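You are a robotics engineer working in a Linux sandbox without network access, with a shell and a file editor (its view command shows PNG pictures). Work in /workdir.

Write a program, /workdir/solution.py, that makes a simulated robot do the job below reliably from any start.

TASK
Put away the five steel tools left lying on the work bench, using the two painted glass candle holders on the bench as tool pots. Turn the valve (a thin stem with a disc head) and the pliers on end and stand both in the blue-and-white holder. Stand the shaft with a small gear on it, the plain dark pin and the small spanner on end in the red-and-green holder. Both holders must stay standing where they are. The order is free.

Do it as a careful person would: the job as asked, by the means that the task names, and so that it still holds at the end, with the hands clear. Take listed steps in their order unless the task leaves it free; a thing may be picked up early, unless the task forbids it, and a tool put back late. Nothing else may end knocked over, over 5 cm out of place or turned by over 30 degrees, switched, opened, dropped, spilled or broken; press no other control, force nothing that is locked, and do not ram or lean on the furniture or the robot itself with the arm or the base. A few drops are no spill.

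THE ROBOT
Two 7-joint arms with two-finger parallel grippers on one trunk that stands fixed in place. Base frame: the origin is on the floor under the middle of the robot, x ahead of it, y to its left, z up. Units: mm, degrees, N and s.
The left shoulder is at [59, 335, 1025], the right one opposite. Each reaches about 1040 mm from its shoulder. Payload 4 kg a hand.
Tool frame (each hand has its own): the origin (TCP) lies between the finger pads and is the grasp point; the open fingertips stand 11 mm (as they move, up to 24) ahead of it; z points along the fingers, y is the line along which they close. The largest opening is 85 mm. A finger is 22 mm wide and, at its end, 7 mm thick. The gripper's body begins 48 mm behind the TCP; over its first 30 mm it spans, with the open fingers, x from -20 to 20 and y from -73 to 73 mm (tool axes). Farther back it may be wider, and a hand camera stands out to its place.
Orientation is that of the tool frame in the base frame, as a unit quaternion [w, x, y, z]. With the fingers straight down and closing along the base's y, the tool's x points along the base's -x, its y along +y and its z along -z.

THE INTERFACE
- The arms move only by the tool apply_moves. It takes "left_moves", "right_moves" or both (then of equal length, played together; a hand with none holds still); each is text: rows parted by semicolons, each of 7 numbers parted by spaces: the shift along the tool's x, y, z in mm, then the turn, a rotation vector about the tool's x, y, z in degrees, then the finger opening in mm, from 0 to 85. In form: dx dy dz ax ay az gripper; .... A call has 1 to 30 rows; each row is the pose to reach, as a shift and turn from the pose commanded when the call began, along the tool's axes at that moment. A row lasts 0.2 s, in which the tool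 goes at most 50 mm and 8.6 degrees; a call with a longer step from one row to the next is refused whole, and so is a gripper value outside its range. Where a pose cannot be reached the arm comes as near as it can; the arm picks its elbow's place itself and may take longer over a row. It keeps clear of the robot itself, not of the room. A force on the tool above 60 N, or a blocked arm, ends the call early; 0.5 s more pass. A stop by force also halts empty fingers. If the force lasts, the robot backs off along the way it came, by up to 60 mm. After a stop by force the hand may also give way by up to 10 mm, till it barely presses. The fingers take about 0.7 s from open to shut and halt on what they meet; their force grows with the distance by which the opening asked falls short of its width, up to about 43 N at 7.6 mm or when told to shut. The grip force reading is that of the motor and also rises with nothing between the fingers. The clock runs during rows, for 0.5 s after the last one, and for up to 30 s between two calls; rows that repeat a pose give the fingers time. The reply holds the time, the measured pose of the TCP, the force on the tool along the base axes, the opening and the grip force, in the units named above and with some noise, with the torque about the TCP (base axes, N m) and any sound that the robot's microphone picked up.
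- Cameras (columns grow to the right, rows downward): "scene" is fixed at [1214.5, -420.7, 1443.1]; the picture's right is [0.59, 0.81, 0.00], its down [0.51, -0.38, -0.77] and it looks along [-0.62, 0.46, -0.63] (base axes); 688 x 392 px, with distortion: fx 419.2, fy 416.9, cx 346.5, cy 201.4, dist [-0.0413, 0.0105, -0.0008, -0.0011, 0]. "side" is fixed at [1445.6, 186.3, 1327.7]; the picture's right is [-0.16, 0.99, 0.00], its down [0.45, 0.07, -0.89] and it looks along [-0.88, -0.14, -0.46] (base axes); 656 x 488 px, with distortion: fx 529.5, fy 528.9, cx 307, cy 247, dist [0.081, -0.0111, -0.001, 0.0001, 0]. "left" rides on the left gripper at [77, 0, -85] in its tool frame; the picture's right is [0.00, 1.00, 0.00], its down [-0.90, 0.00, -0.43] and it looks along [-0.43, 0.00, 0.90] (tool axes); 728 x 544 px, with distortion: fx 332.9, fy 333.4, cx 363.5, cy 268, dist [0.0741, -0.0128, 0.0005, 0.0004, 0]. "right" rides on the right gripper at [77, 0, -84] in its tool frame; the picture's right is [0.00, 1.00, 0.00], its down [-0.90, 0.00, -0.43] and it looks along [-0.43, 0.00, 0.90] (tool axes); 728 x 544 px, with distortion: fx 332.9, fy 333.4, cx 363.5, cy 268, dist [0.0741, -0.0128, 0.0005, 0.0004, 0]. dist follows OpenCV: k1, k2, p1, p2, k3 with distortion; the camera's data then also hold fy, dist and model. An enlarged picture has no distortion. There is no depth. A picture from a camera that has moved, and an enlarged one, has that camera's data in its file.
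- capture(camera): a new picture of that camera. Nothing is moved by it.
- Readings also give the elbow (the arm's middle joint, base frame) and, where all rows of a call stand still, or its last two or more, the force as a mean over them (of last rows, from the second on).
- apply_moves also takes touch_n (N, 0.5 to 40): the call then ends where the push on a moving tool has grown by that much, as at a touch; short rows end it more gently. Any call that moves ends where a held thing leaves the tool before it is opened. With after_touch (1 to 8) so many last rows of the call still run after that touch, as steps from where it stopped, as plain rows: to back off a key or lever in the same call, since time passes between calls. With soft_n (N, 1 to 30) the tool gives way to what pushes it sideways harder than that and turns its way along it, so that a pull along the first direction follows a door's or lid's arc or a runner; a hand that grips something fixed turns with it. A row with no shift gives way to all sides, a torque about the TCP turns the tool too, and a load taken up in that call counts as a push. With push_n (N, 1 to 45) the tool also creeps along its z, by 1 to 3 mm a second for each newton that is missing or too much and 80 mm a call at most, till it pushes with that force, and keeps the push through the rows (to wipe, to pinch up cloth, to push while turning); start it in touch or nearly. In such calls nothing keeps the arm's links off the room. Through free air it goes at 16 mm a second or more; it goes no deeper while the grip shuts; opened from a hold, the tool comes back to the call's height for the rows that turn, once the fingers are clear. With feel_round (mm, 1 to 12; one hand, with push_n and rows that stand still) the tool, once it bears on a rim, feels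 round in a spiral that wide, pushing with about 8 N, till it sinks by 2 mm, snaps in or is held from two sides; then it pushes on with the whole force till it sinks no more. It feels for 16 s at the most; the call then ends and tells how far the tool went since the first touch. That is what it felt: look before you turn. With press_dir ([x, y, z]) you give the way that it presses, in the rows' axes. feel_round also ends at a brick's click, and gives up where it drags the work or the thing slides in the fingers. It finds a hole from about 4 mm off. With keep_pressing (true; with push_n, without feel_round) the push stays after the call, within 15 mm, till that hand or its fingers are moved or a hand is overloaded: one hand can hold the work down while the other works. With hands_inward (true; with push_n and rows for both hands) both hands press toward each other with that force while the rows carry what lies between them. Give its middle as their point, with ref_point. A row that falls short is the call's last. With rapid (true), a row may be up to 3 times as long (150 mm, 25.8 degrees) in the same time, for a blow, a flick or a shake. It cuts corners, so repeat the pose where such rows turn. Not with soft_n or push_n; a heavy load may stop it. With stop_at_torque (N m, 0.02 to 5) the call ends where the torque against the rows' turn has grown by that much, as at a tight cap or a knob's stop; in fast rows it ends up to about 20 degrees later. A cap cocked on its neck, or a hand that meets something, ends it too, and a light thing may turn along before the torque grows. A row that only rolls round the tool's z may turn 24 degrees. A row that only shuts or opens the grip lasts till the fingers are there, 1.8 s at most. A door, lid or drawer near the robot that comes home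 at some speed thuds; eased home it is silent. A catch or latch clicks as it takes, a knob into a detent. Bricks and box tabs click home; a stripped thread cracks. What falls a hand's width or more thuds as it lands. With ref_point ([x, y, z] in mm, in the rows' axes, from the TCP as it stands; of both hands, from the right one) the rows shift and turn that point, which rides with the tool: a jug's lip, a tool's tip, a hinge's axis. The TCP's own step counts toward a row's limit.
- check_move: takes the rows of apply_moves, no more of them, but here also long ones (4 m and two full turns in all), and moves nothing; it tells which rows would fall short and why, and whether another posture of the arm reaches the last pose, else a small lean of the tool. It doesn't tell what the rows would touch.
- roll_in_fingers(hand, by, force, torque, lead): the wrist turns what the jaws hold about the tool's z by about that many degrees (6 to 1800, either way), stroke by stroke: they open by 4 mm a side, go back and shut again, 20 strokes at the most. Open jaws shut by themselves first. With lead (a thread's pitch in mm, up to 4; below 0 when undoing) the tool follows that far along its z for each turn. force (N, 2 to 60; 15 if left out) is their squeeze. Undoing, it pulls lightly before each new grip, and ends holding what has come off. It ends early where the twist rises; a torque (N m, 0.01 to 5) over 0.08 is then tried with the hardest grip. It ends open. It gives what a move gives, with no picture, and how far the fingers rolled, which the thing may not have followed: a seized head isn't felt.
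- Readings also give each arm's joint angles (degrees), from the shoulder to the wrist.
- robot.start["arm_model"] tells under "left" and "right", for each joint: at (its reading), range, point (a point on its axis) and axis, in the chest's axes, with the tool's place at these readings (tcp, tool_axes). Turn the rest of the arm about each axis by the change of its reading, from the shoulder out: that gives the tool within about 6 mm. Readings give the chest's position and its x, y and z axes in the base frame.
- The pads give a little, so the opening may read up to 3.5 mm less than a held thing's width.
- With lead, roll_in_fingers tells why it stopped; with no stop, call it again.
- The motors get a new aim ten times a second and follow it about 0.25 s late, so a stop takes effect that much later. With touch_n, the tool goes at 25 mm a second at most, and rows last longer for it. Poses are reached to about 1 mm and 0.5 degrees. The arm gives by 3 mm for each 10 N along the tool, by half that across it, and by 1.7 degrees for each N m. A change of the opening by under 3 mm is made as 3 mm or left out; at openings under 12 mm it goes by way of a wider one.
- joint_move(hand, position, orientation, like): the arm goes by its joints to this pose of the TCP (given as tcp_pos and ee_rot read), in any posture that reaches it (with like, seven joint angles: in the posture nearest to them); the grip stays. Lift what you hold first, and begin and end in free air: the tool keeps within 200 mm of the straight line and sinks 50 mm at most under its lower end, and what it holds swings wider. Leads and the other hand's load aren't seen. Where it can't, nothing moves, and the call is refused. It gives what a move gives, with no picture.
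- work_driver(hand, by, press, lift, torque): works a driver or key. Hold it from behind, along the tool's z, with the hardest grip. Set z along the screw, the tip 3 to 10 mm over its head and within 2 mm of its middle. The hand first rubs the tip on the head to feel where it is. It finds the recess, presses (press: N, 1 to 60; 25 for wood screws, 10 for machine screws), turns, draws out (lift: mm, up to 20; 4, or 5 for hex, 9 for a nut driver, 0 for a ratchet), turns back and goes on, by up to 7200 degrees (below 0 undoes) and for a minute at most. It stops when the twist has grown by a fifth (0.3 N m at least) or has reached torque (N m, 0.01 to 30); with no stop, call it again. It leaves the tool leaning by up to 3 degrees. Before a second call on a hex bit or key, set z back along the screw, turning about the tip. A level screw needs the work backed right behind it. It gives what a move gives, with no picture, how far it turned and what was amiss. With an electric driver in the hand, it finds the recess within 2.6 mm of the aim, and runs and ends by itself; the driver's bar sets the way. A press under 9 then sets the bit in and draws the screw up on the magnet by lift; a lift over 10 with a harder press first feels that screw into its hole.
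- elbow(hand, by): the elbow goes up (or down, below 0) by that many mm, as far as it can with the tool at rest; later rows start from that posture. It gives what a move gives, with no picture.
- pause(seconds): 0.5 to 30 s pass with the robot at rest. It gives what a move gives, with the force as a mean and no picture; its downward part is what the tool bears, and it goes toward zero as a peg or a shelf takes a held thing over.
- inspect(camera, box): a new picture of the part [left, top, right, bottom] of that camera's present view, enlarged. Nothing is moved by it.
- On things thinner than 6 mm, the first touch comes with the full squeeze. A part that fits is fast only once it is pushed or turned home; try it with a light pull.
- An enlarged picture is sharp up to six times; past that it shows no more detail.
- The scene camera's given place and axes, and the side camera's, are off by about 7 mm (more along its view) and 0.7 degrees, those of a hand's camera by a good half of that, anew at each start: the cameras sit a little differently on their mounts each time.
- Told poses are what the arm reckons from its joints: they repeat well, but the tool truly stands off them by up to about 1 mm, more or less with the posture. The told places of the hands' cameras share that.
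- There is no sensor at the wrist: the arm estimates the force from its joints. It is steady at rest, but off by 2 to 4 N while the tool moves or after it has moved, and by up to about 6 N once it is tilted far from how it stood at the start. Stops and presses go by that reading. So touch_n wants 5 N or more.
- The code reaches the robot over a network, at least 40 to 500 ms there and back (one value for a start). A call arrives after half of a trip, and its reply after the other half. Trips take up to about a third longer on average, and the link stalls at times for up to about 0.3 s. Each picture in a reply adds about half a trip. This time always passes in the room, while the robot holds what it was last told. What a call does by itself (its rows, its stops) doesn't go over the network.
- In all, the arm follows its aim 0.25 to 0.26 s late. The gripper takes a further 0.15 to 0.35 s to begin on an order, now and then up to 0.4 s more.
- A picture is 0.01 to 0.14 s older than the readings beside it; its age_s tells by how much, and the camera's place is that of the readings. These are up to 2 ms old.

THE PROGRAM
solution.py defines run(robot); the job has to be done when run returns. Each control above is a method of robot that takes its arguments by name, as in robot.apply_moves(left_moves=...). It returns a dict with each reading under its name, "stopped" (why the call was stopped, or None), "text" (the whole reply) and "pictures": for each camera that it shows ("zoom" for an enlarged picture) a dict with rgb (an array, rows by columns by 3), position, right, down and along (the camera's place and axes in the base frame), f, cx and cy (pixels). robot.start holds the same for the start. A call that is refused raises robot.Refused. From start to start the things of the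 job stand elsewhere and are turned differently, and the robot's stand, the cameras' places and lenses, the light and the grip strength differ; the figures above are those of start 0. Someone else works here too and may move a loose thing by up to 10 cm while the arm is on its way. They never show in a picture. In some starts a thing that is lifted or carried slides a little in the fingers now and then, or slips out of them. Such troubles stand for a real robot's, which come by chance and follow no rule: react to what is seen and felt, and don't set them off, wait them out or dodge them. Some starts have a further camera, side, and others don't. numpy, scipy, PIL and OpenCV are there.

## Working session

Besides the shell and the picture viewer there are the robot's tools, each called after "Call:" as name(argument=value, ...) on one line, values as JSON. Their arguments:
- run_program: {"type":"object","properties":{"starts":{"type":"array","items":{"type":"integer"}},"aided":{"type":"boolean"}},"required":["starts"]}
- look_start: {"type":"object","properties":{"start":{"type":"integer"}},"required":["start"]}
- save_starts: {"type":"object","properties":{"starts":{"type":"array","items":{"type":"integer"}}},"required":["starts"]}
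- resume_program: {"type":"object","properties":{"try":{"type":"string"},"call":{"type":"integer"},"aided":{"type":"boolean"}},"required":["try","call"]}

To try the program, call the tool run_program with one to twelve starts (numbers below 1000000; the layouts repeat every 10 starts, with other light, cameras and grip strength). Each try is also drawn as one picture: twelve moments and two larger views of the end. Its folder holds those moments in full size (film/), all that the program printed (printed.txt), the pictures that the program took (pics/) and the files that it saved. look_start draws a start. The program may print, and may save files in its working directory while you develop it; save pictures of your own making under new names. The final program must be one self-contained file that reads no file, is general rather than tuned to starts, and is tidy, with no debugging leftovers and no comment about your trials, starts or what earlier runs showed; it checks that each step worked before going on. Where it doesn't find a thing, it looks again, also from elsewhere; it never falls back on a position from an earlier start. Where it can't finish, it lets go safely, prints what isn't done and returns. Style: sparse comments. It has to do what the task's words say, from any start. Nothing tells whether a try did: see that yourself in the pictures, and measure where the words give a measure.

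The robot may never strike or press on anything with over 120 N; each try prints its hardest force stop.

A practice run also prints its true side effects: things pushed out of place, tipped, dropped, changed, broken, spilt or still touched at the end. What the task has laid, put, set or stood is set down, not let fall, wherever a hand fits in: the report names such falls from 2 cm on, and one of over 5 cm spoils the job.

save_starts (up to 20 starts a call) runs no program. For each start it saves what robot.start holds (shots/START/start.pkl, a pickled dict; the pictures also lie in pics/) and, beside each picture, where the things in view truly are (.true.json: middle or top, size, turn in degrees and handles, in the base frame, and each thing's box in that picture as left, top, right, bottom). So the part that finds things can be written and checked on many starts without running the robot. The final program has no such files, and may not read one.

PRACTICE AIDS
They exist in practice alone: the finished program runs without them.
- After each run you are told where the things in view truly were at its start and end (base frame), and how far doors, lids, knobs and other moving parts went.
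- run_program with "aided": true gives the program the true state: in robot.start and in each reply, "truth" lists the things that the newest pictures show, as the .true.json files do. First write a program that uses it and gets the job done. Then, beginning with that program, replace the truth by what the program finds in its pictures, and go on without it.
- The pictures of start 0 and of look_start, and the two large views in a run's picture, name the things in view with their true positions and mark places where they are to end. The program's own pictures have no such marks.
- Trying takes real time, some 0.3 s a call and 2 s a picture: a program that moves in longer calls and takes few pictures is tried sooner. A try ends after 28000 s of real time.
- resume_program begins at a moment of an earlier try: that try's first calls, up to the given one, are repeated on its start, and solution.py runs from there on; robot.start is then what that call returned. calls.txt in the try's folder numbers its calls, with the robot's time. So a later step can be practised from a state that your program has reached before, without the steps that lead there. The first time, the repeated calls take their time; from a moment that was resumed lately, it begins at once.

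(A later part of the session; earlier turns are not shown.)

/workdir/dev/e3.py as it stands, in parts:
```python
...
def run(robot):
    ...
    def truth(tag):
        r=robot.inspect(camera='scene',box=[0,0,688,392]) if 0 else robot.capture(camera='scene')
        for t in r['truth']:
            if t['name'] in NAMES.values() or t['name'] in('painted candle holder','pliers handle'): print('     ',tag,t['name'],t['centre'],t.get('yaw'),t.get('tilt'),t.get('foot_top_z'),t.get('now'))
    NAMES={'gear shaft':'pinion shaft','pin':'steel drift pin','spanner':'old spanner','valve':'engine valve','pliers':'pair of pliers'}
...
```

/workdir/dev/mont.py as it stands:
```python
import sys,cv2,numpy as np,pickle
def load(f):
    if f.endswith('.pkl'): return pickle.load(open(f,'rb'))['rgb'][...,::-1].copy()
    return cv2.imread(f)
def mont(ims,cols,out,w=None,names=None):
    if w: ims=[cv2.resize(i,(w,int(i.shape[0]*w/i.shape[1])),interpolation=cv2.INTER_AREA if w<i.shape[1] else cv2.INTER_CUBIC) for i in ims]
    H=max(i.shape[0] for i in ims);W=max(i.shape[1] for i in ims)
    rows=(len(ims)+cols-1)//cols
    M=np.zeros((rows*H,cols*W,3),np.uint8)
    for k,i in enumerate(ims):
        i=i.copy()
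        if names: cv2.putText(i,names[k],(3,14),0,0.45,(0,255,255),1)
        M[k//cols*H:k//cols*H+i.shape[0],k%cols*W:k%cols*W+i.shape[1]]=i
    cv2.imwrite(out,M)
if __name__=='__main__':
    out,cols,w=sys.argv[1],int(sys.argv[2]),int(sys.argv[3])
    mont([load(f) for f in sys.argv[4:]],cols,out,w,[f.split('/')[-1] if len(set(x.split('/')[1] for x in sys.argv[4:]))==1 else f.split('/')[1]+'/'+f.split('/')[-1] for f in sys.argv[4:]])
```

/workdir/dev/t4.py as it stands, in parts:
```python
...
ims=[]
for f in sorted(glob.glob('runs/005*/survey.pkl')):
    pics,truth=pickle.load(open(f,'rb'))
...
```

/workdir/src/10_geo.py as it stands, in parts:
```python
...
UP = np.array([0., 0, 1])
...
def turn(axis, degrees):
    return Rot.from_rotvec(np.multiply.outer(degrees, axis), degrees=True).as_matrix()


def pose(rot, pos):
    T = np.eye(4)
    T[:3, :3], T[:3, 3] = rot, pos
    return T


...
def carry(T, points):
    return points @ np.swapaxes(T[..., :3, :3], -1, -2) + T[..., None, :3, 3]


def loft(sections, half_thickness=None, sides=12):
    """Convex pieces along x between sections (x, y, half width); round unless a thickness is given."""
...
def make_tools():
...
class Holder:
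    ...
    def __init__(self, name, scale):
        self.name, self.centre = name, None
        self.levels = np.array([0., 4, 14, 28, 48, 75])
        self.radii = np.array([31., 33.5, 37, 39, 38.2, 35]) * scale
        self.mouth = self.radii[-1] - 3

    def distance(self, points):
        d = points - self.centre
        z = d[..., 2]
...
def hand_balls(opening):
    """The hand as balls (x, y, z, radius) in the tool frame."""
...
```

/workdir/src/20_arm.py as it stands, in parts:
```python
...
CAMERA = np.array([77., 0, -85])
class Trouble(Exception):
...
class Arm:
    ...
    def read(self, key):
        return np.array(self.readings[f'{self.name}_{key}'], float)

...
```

View /workdir/v/a.png

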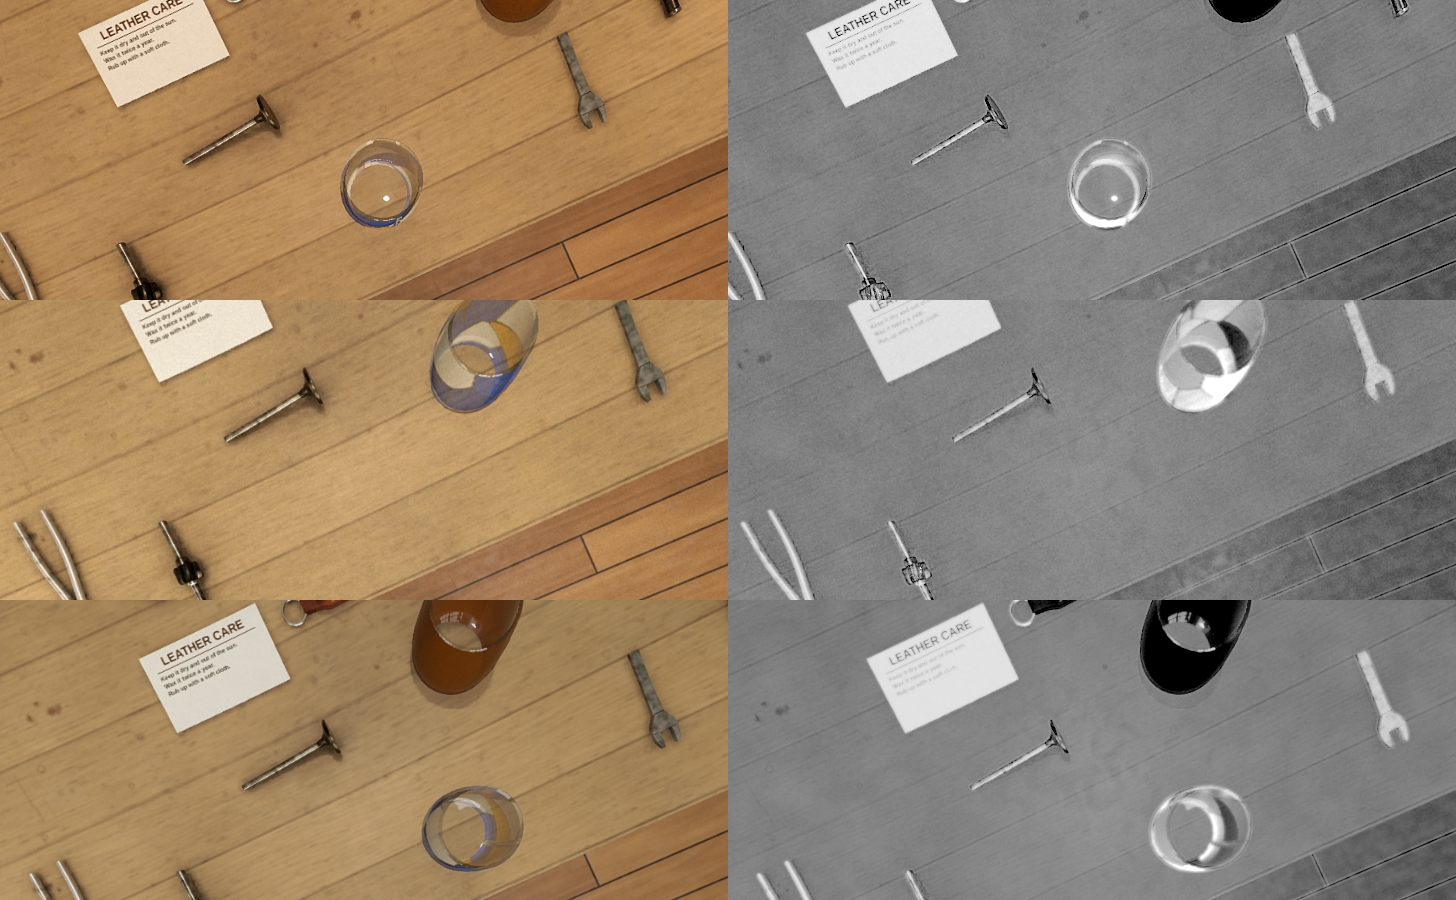

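```bash
cd /workdir; cat > src/30_view.py <<'E'
import cv2
import numpy as np
from scipy.optimize import least_squares
from scipy.spatial.transform import Rotation as Rot


def ramp(x, low, high):
    return np.clip((x - low) / (high - low), 0, 1)


def grid(xs, ys, z):
    X, Y = np.meshgrid(xs, ys, indexing='ij')
    return np.stack([X, Y, np.full(X.shape, z)], -1).astype(np.float32)


def lookup(image, px):
    flat = px.reshape(-1, 2).astype(np.float32)
    block = np.resize(flat, (-(-len(flat) // 1024), 1024, 2))
    out = cv2.remap(image, block, None, cv2.INTER_LINEAR, borderMode=cv2.BORDER_REPLICATE)
    return out.reshape(-1, *image.shape[2:])[:len(flat)].reshape(*px.shape[:-1], *image.shape[2:])


class View:
    """A hand camera's picture; the mount is the camera's offset (mm, degrees) from its told pose."""

    def __init__(self, picture, hand, mount):
        self.rgb, self.hand = picture['rgb'], hand
        self.focal = np.array([picture['f'], picture.get('fy', picture['f'])], float)
        self.middle = np.array([picture['cx'], picture['cy']], float)
        self.dist = np.array(picture.get('dist', np.zeros(5)), float)
        self.told_pos = np.array(picture['position'], float)
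        self.told_rot = Rot.from_matrix(np.column_stack([picture[k] for k in ('right', 'down', 'along')])).as_matrix()
        self.set_mount(mount)
        self.free = np.ones(self.rgb.shape[:2], np.float32)
        self.free[[0, -1]] = self.free[:, [0, -1]] = 0

    def set_mount(self, mount):
        self.pos = self.told_pos + self.told_rot @ mount[:3]
        self.rot = self.told_rot @ Rot.from_rotvec(mount[3:], degrees=True).as_matrix()

    def project(self, points):
        c = (points - self.pos) @ self.rot
        depth = np.maximum(c[..., 2], 1e-3)
        x, y = np.clip(c[..., 0] / depth, -1.6, 1.6), np.clip(c[..., 1] / depth, -1.6, 1.6)
        k1, k2, p1, p2 = self.dist[:4]
        r = x * x + y * y
        g = 1 + r * (k1 + r * k2)
        return np.stack([x * g + 2 * p1 * x * y + p2 * (r + 2 * x * x),
                         y * g + p1 * (r + 2 * y * y) + 2 * p2 * x * y], -1) * self.focal + self.middle

    def scale(self, points):
        return self.focal[0] / np.maximum((points - self.pos) @ self.rot[:, 2], 20)

    def rays(self, points):
        c = (points - self.pos) @ self.rot
        return c / c[:, 2:]

    def on_plane(self, rays, z):
        d = rays @ self.rot.T
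        return self.pos[:2] + d[:, :2] * ((z - self.pos[2]) / d[:, 2:])

    def hide(self, centres, radii):
        for px, r in zip(self.project(centres), radii * self.scale(centres)):
            cv2.circle(self.free, (int(px[0]), int(px[1])), int(r), 0, -1)

    def sample(self, image, points):
        px = self.project(points)
        return lookup(image, px), lookup(self.free, px) > 0.99

    def wood_colour(self, bench):
        colours, seen = self.sample(self.rgb, grid(np.arange(600, 900, 4.), np.arange(-600, 600, 4.), bench))
        return np.median(colours[seen], 0) if seen.sum() > 300 else None

    def set_wood(self, wood):
        """Brightness and blue-to-red ratio against the bench's; shadows hardly change that ratio."""
        log = np.log(cv2.GaussianBlur(self.rgb.astype(np.float32), (0, 0), 0.6) + 6) - np.log(wood + 6).astype(np.float32)
        light, blue = log[..., :2].mean(-1), log[..., 2] - log[..., 0]
        self.colour = np.dstack([np.maximum(light, -1.2) * 0.7, blue * ramp(light, -2.2, -1.2)])
        brown = ramp(-blue, 0.35, 0.6) * ramp(-light, 0.2, 0.45)
        steel = np.maximum(ramp(blue, 0.08, 0.28), ramp(-light, 0.5, 0.9) * (1 - brown))
        self.maps = {'steel': steel, 'red': brown, 'blue': np.maximum(ramp(blue, 0.06, 0.2), ramp(-blue, 0.1, 0.3) * ramp(light, -0.45, -0.3)),
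                     'paint': ramp(blue, 0.55, 0.75) * ramp(light, -1.4, -1),
                     'wood': ramp(-np.abs(blue), -0.2, -0.12) * ramp(light, -0.8, -0.6)}


def texture(view, points, fine):
    grey, seen = view.sample(np.log(view.rgb.mean(-1, dtype=np.float32) + 12), points)
    return cv2.GaussianBlur(grey, (0, 0), fine) - cv2.GaussianBlur(grey, (0, 0), 5), seen


def peak(three):
    a, b, c = three
    return 0.5 * (a - c) / min(a - 2 * b + c, -1e-9)


class Calibration:
    """Both hand cameras' mounts and the bench's height, from patches of the bench seen in several views."""
    SPREAD = np.tile([3, 3, 6, 0.5, 0.5, 0.5], 2)

    def __init__(self, views):
        self.views = views
        self.x = np.r_[np.zeros(12), max(np.arange(680., 921, 8), key=self.agreement)]
        for reach, scale in ((20, 2.0), (6, 0.6), (3, 0.35)):
            self.match(reach)
            self.fit(scale)

    def mount(self, hand):
        return self.x[:6] if hand == 'left' else self.x[6:12]

    def agreement(self, z):
        maps = [texture(v, grid(np.arange(560, 960, 4.), np.arange(-560, 560, 4.), z), 1.2) for v in self.views]
        t = np.array([np.clip(m, -0.1, 0.1) * seen for m, seen in maps])
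        own = (t ** 2).sum(0)
        return (t.sum(0) ** 2 - own).sum() / ((own * (sum(seen.astype(int) for _, seen in maps) - 1)).sum() + 1e-9)

    def match(self, reach, half=14):
        points = grid(np.arange(480, 1000.), np.arange(-650, 650.), self.x[12])
        maps = [texture(v, points, 1.0) for v in self.views]
        wide = half + reach
        inner = [cv2.erode(seen.astype(np.uint8), np.ones((2 * wide + 3,) * 2, np.uint8), borderValue=0) for _, seen in maps]
        self.pairs = []
        for a, b in ((a, b) for a in range(len(maps)) for b in range(a)):
            corners = cv2.goodFeaturesToTrack(np.clip(maps[a][0], -0.08, 0.08), 60, 0.01, 18, mask=inner[a] & inner[b], blockSize=11)
            found = []
            for j, i in [] if corners is None else corners[:, 0].astype(int):
                score = cv2.matchTemplate(maps[b][0][i - wide:i + wide + 1, j - wide:j + wide + 1],
                                          maps[a][0][i - half:i + half + 1, j - half:j + half + 1], cv2.TM_CCOEFF_NORMED)
                m, n = np.unravel_index(score.argmax(), score.shape)
                if score[m, n] > 0.7 and 0 < m < 2 * reach and 0 < n < 2 * reach:
                    shift = [m - reach + peak(score[m - 1:m + 2, n]), n - reach + peak(score[m, n - 1:n + 2]), 0]
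                    found.append((points[i, j], points[i, j] + shift))
            if found:
                found, va, vb = np.array(found), self.views[a], self.views[b]
                self.pairs.append((va, va.rays(found[:, 0]), vb, vb.rays(found[:, 1])))
        if sum(len(p[1]) for p in self.pairs) < 60:
            raise Trouble('the bench top was not found')

    def fit(self, scale=0.35, felt_height=None):
        def misfit(x):
            self.x = x if felt_height is None else np.r_[x[:12], felt_height]
            for v in self.views:
                v.set_mount(self.mount(v.hand))
            gaps = [(va.on_plane(ra, self.x[12]) - vb.on_plane(rb, self.x[12])).ravel() for va, ra, vb, rb in self.pairs]
            return np.concatenate(gaps + [x[:12] / self.SPREAD * scale * 0.5])

        misfit(least_squares(misfit, self.x, loss='cauchy', f_scale=scale, x_scale=np.r_[self.SPREAD, 4]).x)
E
cat > src/40_find.py <<'E'
import cv2
import numpy as np


class Outline:
    """The silhouette of a thing in one view, for scoring poses near the one it was drawn at."""

    def __init__(self, view, pieces, T, spacing=2.5):
        self.view = view
        hulls, points, normals, owner = [], [], [], []
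        for k, piece in enumerate(pieces):
            corners = piece.reshape(-1, 3)
            px = view.project(carry(T, corners)).astype(np.float32)
            order = cv2.convexHull(px, returnPoints=False)[:, 0]
            ends, edge = corners[order], np.roll(px[order], -1, 0) - px[order]
            length = np.linalg.norm(edge, axis=1) + 1e-6
            outward = edge[:, ::-1] * [1, -1] / length[:, None]
            hulls.append((outward, (outward * px[order]).sum(1)))
            along = np.r_[0, np.cumsum(length)]
            at = np.linspace(0, along[-1], int(along[-1] / view.scale(T[:3, 3]) / spacing) + 2)[:-1] + 1e-3
            i = np.minimum(np.searchsorted(along, at) - 1, len(order) - 1)
            points.append(ends[i] + ((at - along[i]) / length[i])[:, None] * (np.roll(ends, -1, 0) - ends)[i])
            normals.append(outward[i])
            owner.append(np.full(len(i), k))
        points, normals, owner = np.vstack(points), np.vstack(normals), np.concatenate(owner)
        beside = view.project(carry(T, points)) + normals * view.scale(T[:3, 3])
        keep = np.ones(len(points), bool)
        for k, (outward, offset) in enumerate(hulls):
            keep &= (owner == k) | ((beside @ outward.T - offset).max(1) > 0)
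        self.points, self.normals = points[keep], normals[keep]
        self.pixel = view.scale(T[:3, 3])

    def contrast(self, poses, gap, kind):
        """Per pose and point: how plain the edge is, and whether it is in sight."""
        px = self.view.project(carry(poses, self.points))
        step = self.normals * max(gap * self.pixel, 1.3)
        image = self.view.maps.get(kind, self.view.colour)
        if gap * self.pixel > 3:
            image = cv2.GaussianBlur(image, (0, 0), gap * self.pixel / 3)
        d = lookup(image, px - step) - lookup(image, px + step)
        if kind not in self.view.maps:
            d = np.tanh(np.linalg.norm(d, axis=-1) / 0.22)
        seen = lookup(self.view.free, px) > 0.99
        return d * seen, seen


def fit(views, pieces, place, start, spans, steps, kind, pull=0.0, spacing=2.5):
    """Searches the parameters of place() on a grid round the start, then finely. Gives parameters, quality, share seen."""
    x, steps = np.array(start, float), np.array(steps, float)
    axes = [np.arange(-int(s / d), int(s / d) + 1) * d for s, d in zip(spans, steps)]
    tries = x + np.stack(np.meshgrid(*axes, indexing='ij'), -1).reshape(-1, len(x))
    cloud = np.random.default_rng(0).normal(size=(160, len(x))) * (np.arange(160) > 0)[:, None]
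    for gap, width in ((2.2, 0.6), (1.6, 0.45), (1.1, 0.3), (0.8, 0.18), (0.6, 0.1), (0.6, 0)):
        outlines = [Outline(v, pieces, place(x[None])[0], spacing) for v in views]
        score = []
        for part in np.array_split(tries, len(tries) // 2000 + 1):
            poses = place(part)
            sums = np.sum([[c.sum(1) for c in o.contrast(poses, gap, kind)] for o in outlines], 0)
            total = sum(len(o.points) for o in outlines)
            score.append((sums[0] + 0.3 * (total - sums[1])) / total - pull * np.abs((part - start) / steps).sum(1))
        x = tries[np.concatenate(score).argmax()]
        tries = x + cloud * steps * width
    good, seen = np.sum([[c.sum() for c in o.contrast(place(x[None]), 1.5, kind)] for o in outlines], 0)
    return x, good / max(seen, 1), seen / total


def poses_of(rot, pos):
    T = np.tile(np.eye(4), (len(pos), 1, 1))
    T[:, :3, :3], T[:, :3, 3] = rot, pos
    return T


def fused(views, kind, points):
    samples = [v.sample(v.maps[kind], points) for v in views]
    count = sum(seen.astype(np.float32) for _, seen in samples)
    return sum(m * seen for m, seen in samples) / np.maximum(count, 1), count


def peaks(score, count, radius):
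    score = score.copy()
    for _ in range(count):
        i, j = np.unravel_index(score.argmax(), score.shape)
        yield i, j, float(score[i, j])
        cv2.circle(score, (int(j), int(i)), radius, -9, -1)


def in_sight(views, point):
    return [v for v in views if lookup(v.free, v.project(point + np.array([[30, 0, 0], [-30, 0, 0], [0, 30, 0], [0, -30, 0]]))).any()]


def area(near, span, step):
    if near is None:
        return np.arange(440, 1040, step), np.arange(-720, 720, step)
    return np.arange(near[0] - span, near[0] + span, step), np.arange(near[1] - span, near[1] + span, step)


def lying_tools(views, tool, bench, near=None, span=200, count=4, step=1.5):
    """Places where the tool may lie: (quality, pose), best first."""
    xs, ys = area(near, span, step)
    steel, _ = fused(views, 'steel', grid(xs, ys, bench + tool.height))
    n = int((tool.half + 14) / step)
    best, yaws = np.full(steel.shape, -9, np.float32), np.zeros(steel.shape)
    for yaw in range(0, 360, 4):
        shape = np.zeros((2 * n + 1,) * 2, np.uint8)
        for piece in tool.pieces:
            corners = (piece.reshape(-1, 3) @ turn(UP, yaw).T)[:, 1::-1] / step + n
            cv2.fillConvexPoly(shape, cv2.convexHull(np.round(corners * 16).astype(np.int32)), 1, shift=4)
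        band = cv2.dilate(shape, cv2.getStructuringElement(cv2.MORPH_ELLIPSE, (9, 9))) - shape
        score = cv2.filter2D(steel, -1, (shape / shape.sum() - band / band.sum()).astype(np.float32), borderType=cv2.BORDER_CONSTANT)
        yaws[score > best] = yaw
        best = np.maximum(best, score)

    def place(x):
        return poses_of(turn(UP, x[:, 2]) @ turn([0, 1, 0], tool.slope), np.c_[x[:, :2], np.full(len(x), bench + tool.height)])

    found = []
    for i, j, score in peaks(best, count, 25):
        seeing = in_sight(views, np.array([xs[i], ys[j], bench]))
        if score > 0.25 and seeing:
            fits = [fit(seeing, tool.pieces, place, [xs[i], ys[j], yaws[i, j] + flip], [3, 3, 3], [1.5, 1.5, 1.5], 'steel') for flip in (0, 180)]
            x, quality, seen = max(fits, key=lambda f: f[1])
            found.append((quality * min(1, seen * len(seeing) / 0.75), place(x[None])[0]))
    return sorted(found, key=lambda f: -f[0])


def fit_holder(views, holder, bench, near, span):
    def place(x):
        return poses_of(np.eye(3), np.c_[x, np.full(len(x), bench)])

    x, quality, seen = fit(views, holder.pieces, place, near[:2], [span, span], [2, 2], 'edge', spacing=4)
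    T = place(x[None])
    edges = [Outline(v, holder.pieces, T[0], 4).contrast(T, 2.5, holder.name) for v in views]
    tint = sum(e.sum() for e, _ in edges) / max(sum(s.sum() for _, s in edges), 1)
    return min(quality, tint) * min(1, seen * len(views) / 0.5), T[0, :3, 3]


def standing_holder(views, holder, bench, near=None, span=170, step=3.):
    """The best place for the holder: (quality, middle of its foot)."""
    xs, ys = area(near, span, step)
    n = int(75 / step)
    r = np.hypot(*np.mgrid[-n:n + 1, -n:n + 1]) * step
    wall, around = (np.abs(r - 33) < 4).astype(np.float32), (r > 55) & (r < 75)
    kernel = wall / wall.sum() - 0.6 * (around / around.sum()).astype(np.float32)
    score = 0
    for z in (12, 40, 68):
        points = grid(xs, ys, bench + z)
        tint = fused(views, holder.name, points)[0]
        if holder.name == 'blue':
            tint = 0.5 * tint + fused(views, 'paint', points)[0]
        score = score + cv2.filter2D(tint, -1, kernel) / 3
    found = [(0, None)]
    for i, j, _ in peaks(score, 4, 20):
        seeing = in_sight(views, np.array([xs[i], ys[j], bench + 40]))
        if seeing:
            found.append(fit_holder(seeing, holder, bench, np.array([xs[i], ys[j]]), 12))
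    print(holder.name,[round(float(f[0]),2) for f in found])
    return max(found, key=lambda f: f[0])
E
python3 - <<'E'
import re
s=open('/workdir/src/10_geo.py').read()
s=s.replace("""        self.mouth = self.radii[-1] - 3
""","""        self.mouth = self.radii[-1] - 3
        rings = loft([(z, 0, r) for z, r in zip(self.levels, self.radii)], sides=32)
        self.pieces = [np.vstack(rings)[..., [1, 2, 0]]]
""")
open('/workdir/src/10_geo.py','w').write(s)
E
cat > dev/lib.py <<'E'
import glob,pickle,time,sys,json
for _f in sorted(glob.glob('/workdir/src/[1-8]*.py')): exec(compile(open(_f).read(),_f,'exec'))
from mont import mont
np.set_printoptions(suppress=True,linewidth=200,precision=2)
NAMES={'gear shaft':'pinion shaft','pin':'steel drift pin','spanner':'old spanner','valve':'engine valve','pliers':'pair of pliers'}
def hide_own(v,opening=85):
    R=v.told_rot@np.array([[0,1,0],[-.9026,0,-.4305],[-.4305,0,.9026]])
    T=pose(R,v.told_pos-R@CAMERA); b=hand_balls(opening); b=b[(b[:,2]>-95)&(b[:,0]<30)]
    v.hide(carry(T,b[:,:3]),b[:,3]+4)
E
cat > dev/t5.py <<'E'
import sys; sys.path.insert(0,'dev')
from lib import *
for f in sorted(glob.glob('runs/005*/survey.pkl'))[:int(sys.argv[1])]:
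    pics,truth=pickle.load(open(f,'rb')); m,z=pickle.load(open(f.replace('survey','cal'),'rb'))
    views=[View(p,h,m[h]) for h,p in pics]
    for v in views: hide_own(v); v.set_wood(v.wood_colour(z))
    T={t['name']:t for t in truth}
    H={('blue' if t['size'][0]==48 else 'red'):np.array([*t['top'][:2],800.]) for t in truth if t['name']=='candle holder'}
    t0=time.time(); print(f)
    for h in (Holder('blue',1),Holder('red',1.05)):
        q,c=standing_holder(views,h,z); print('   ',c-H[h.name])
    for t in make_tools():
        F=lying_tools(views,t,z)
        print(t.name,[round(float(q),2) for q,_ in F],F[0][1][:3,3]-T[NAMES[t.name]]['centre'],F[0][1][:2,0])
    print(time.time()-t0)
mont([np.where(v.free[...,None]>0,v.rgb[...,::-1],v.rgb[...,::-1]//2+np.uint8([0,0,100])) for v in views[:1]]+[(np.dstack([views[0].maps[k] for k in ks])*255).astype(np.uint8) for ks in (('steel','steel','red'),('paint','blue','wood'))],2,'v/a.png',600)
E
python3 dev/t5.py 3
```

```text
runs/005_start0/survey.pkl
blue [0.0, 0.08, 0.01, 0.58, 0.14]
    [-0.24 -0.1   1.23]
red [0.0, 0.64, 0.08, 0.03, 0.02]
    [-1.04  0.3   1.23]
gear shaft [0.53, 0.23, 0.22, 0.17] [-1.61 -0.63  0.73] [ 1. -0.]
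pin [0.75, 0.42, 0.36, 0.0] [0.16 0.64 0.93] [ 1. -0.]
spanner [0.7, 0.33, 0.31, 0.04] [-0.27  0.63  1.23] [1. 0.]
valve [0.61, 0.09, 0.03, 0.0] [-0.8   0.93  1.43] [-0.03  0.99]
pliers [0.7, 0.19, 0.16, 0.03] [-0.02 -3.12  1.23] [ 1. -0.]
9.748044490814209
runs/005_start1/survey.pkl
blue [0.0, 0.08, 0.58, 0.08, 0.14]
    [ 0.43 -1.7  -2.97]
red [0.0, 0.68, 0.06, 0.02, -0.0]
    [-0.81 -1.98 -2.97]
gear shaft [0.48, 0.3, 0.22, 0.18] [-0.81 -1.13 -3.47] [ 1.   -0.01]
pin [0.79, 0.41, 0.03, 0.0] [ 0.23 -2.28 -3.27] [-1.  0.]
spanner [0.62, 0.37, 0.35, 0.29] [-0.14 -1.78 -2.97] [ 1. -0.]
valve [0.51, 0.07, 0.07, 0.0] [ 0.59 -2.16 -2.77] [-0.03  0.99]
pliers [0.75, 0.19, 0.18, 0.16] [ 0.92 -5.03 -2.97] [1. 0.]
9.960658311843872
runs/005_start14/survey.pkl
blue [0.0, 0.1, 0.02, 0.52, 0.02]
    [-0.58 -0.59 -2.05]
red [0.0, 0.76, 0.07, 0.06, 0.1]
    [-1.53 -0.66 -2.05]
gear shaft [0.52, 0.26, 0.22, 0.22] [-1.9  -1.03 -2.55] [ 1. -0.]
pin [0.67, 0.45, 0.4, 0.0] [ 0.36 -0.16 -2.35] [1.   0.01]
spanner [0.7, 0.4, 0.33, 0.31] [-0.28 -0.82 -2.05] [1. 0.]
valve [0.51, 0.16, 0.12, 0.06] [-0.79 -1.33 -1.85] [-0.03  0.99]
pliers [0.79, 0.14, 0.12, 0.11] [-0.9  -3.62 -2.05] [1. 0.]
10.277518033981323
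```

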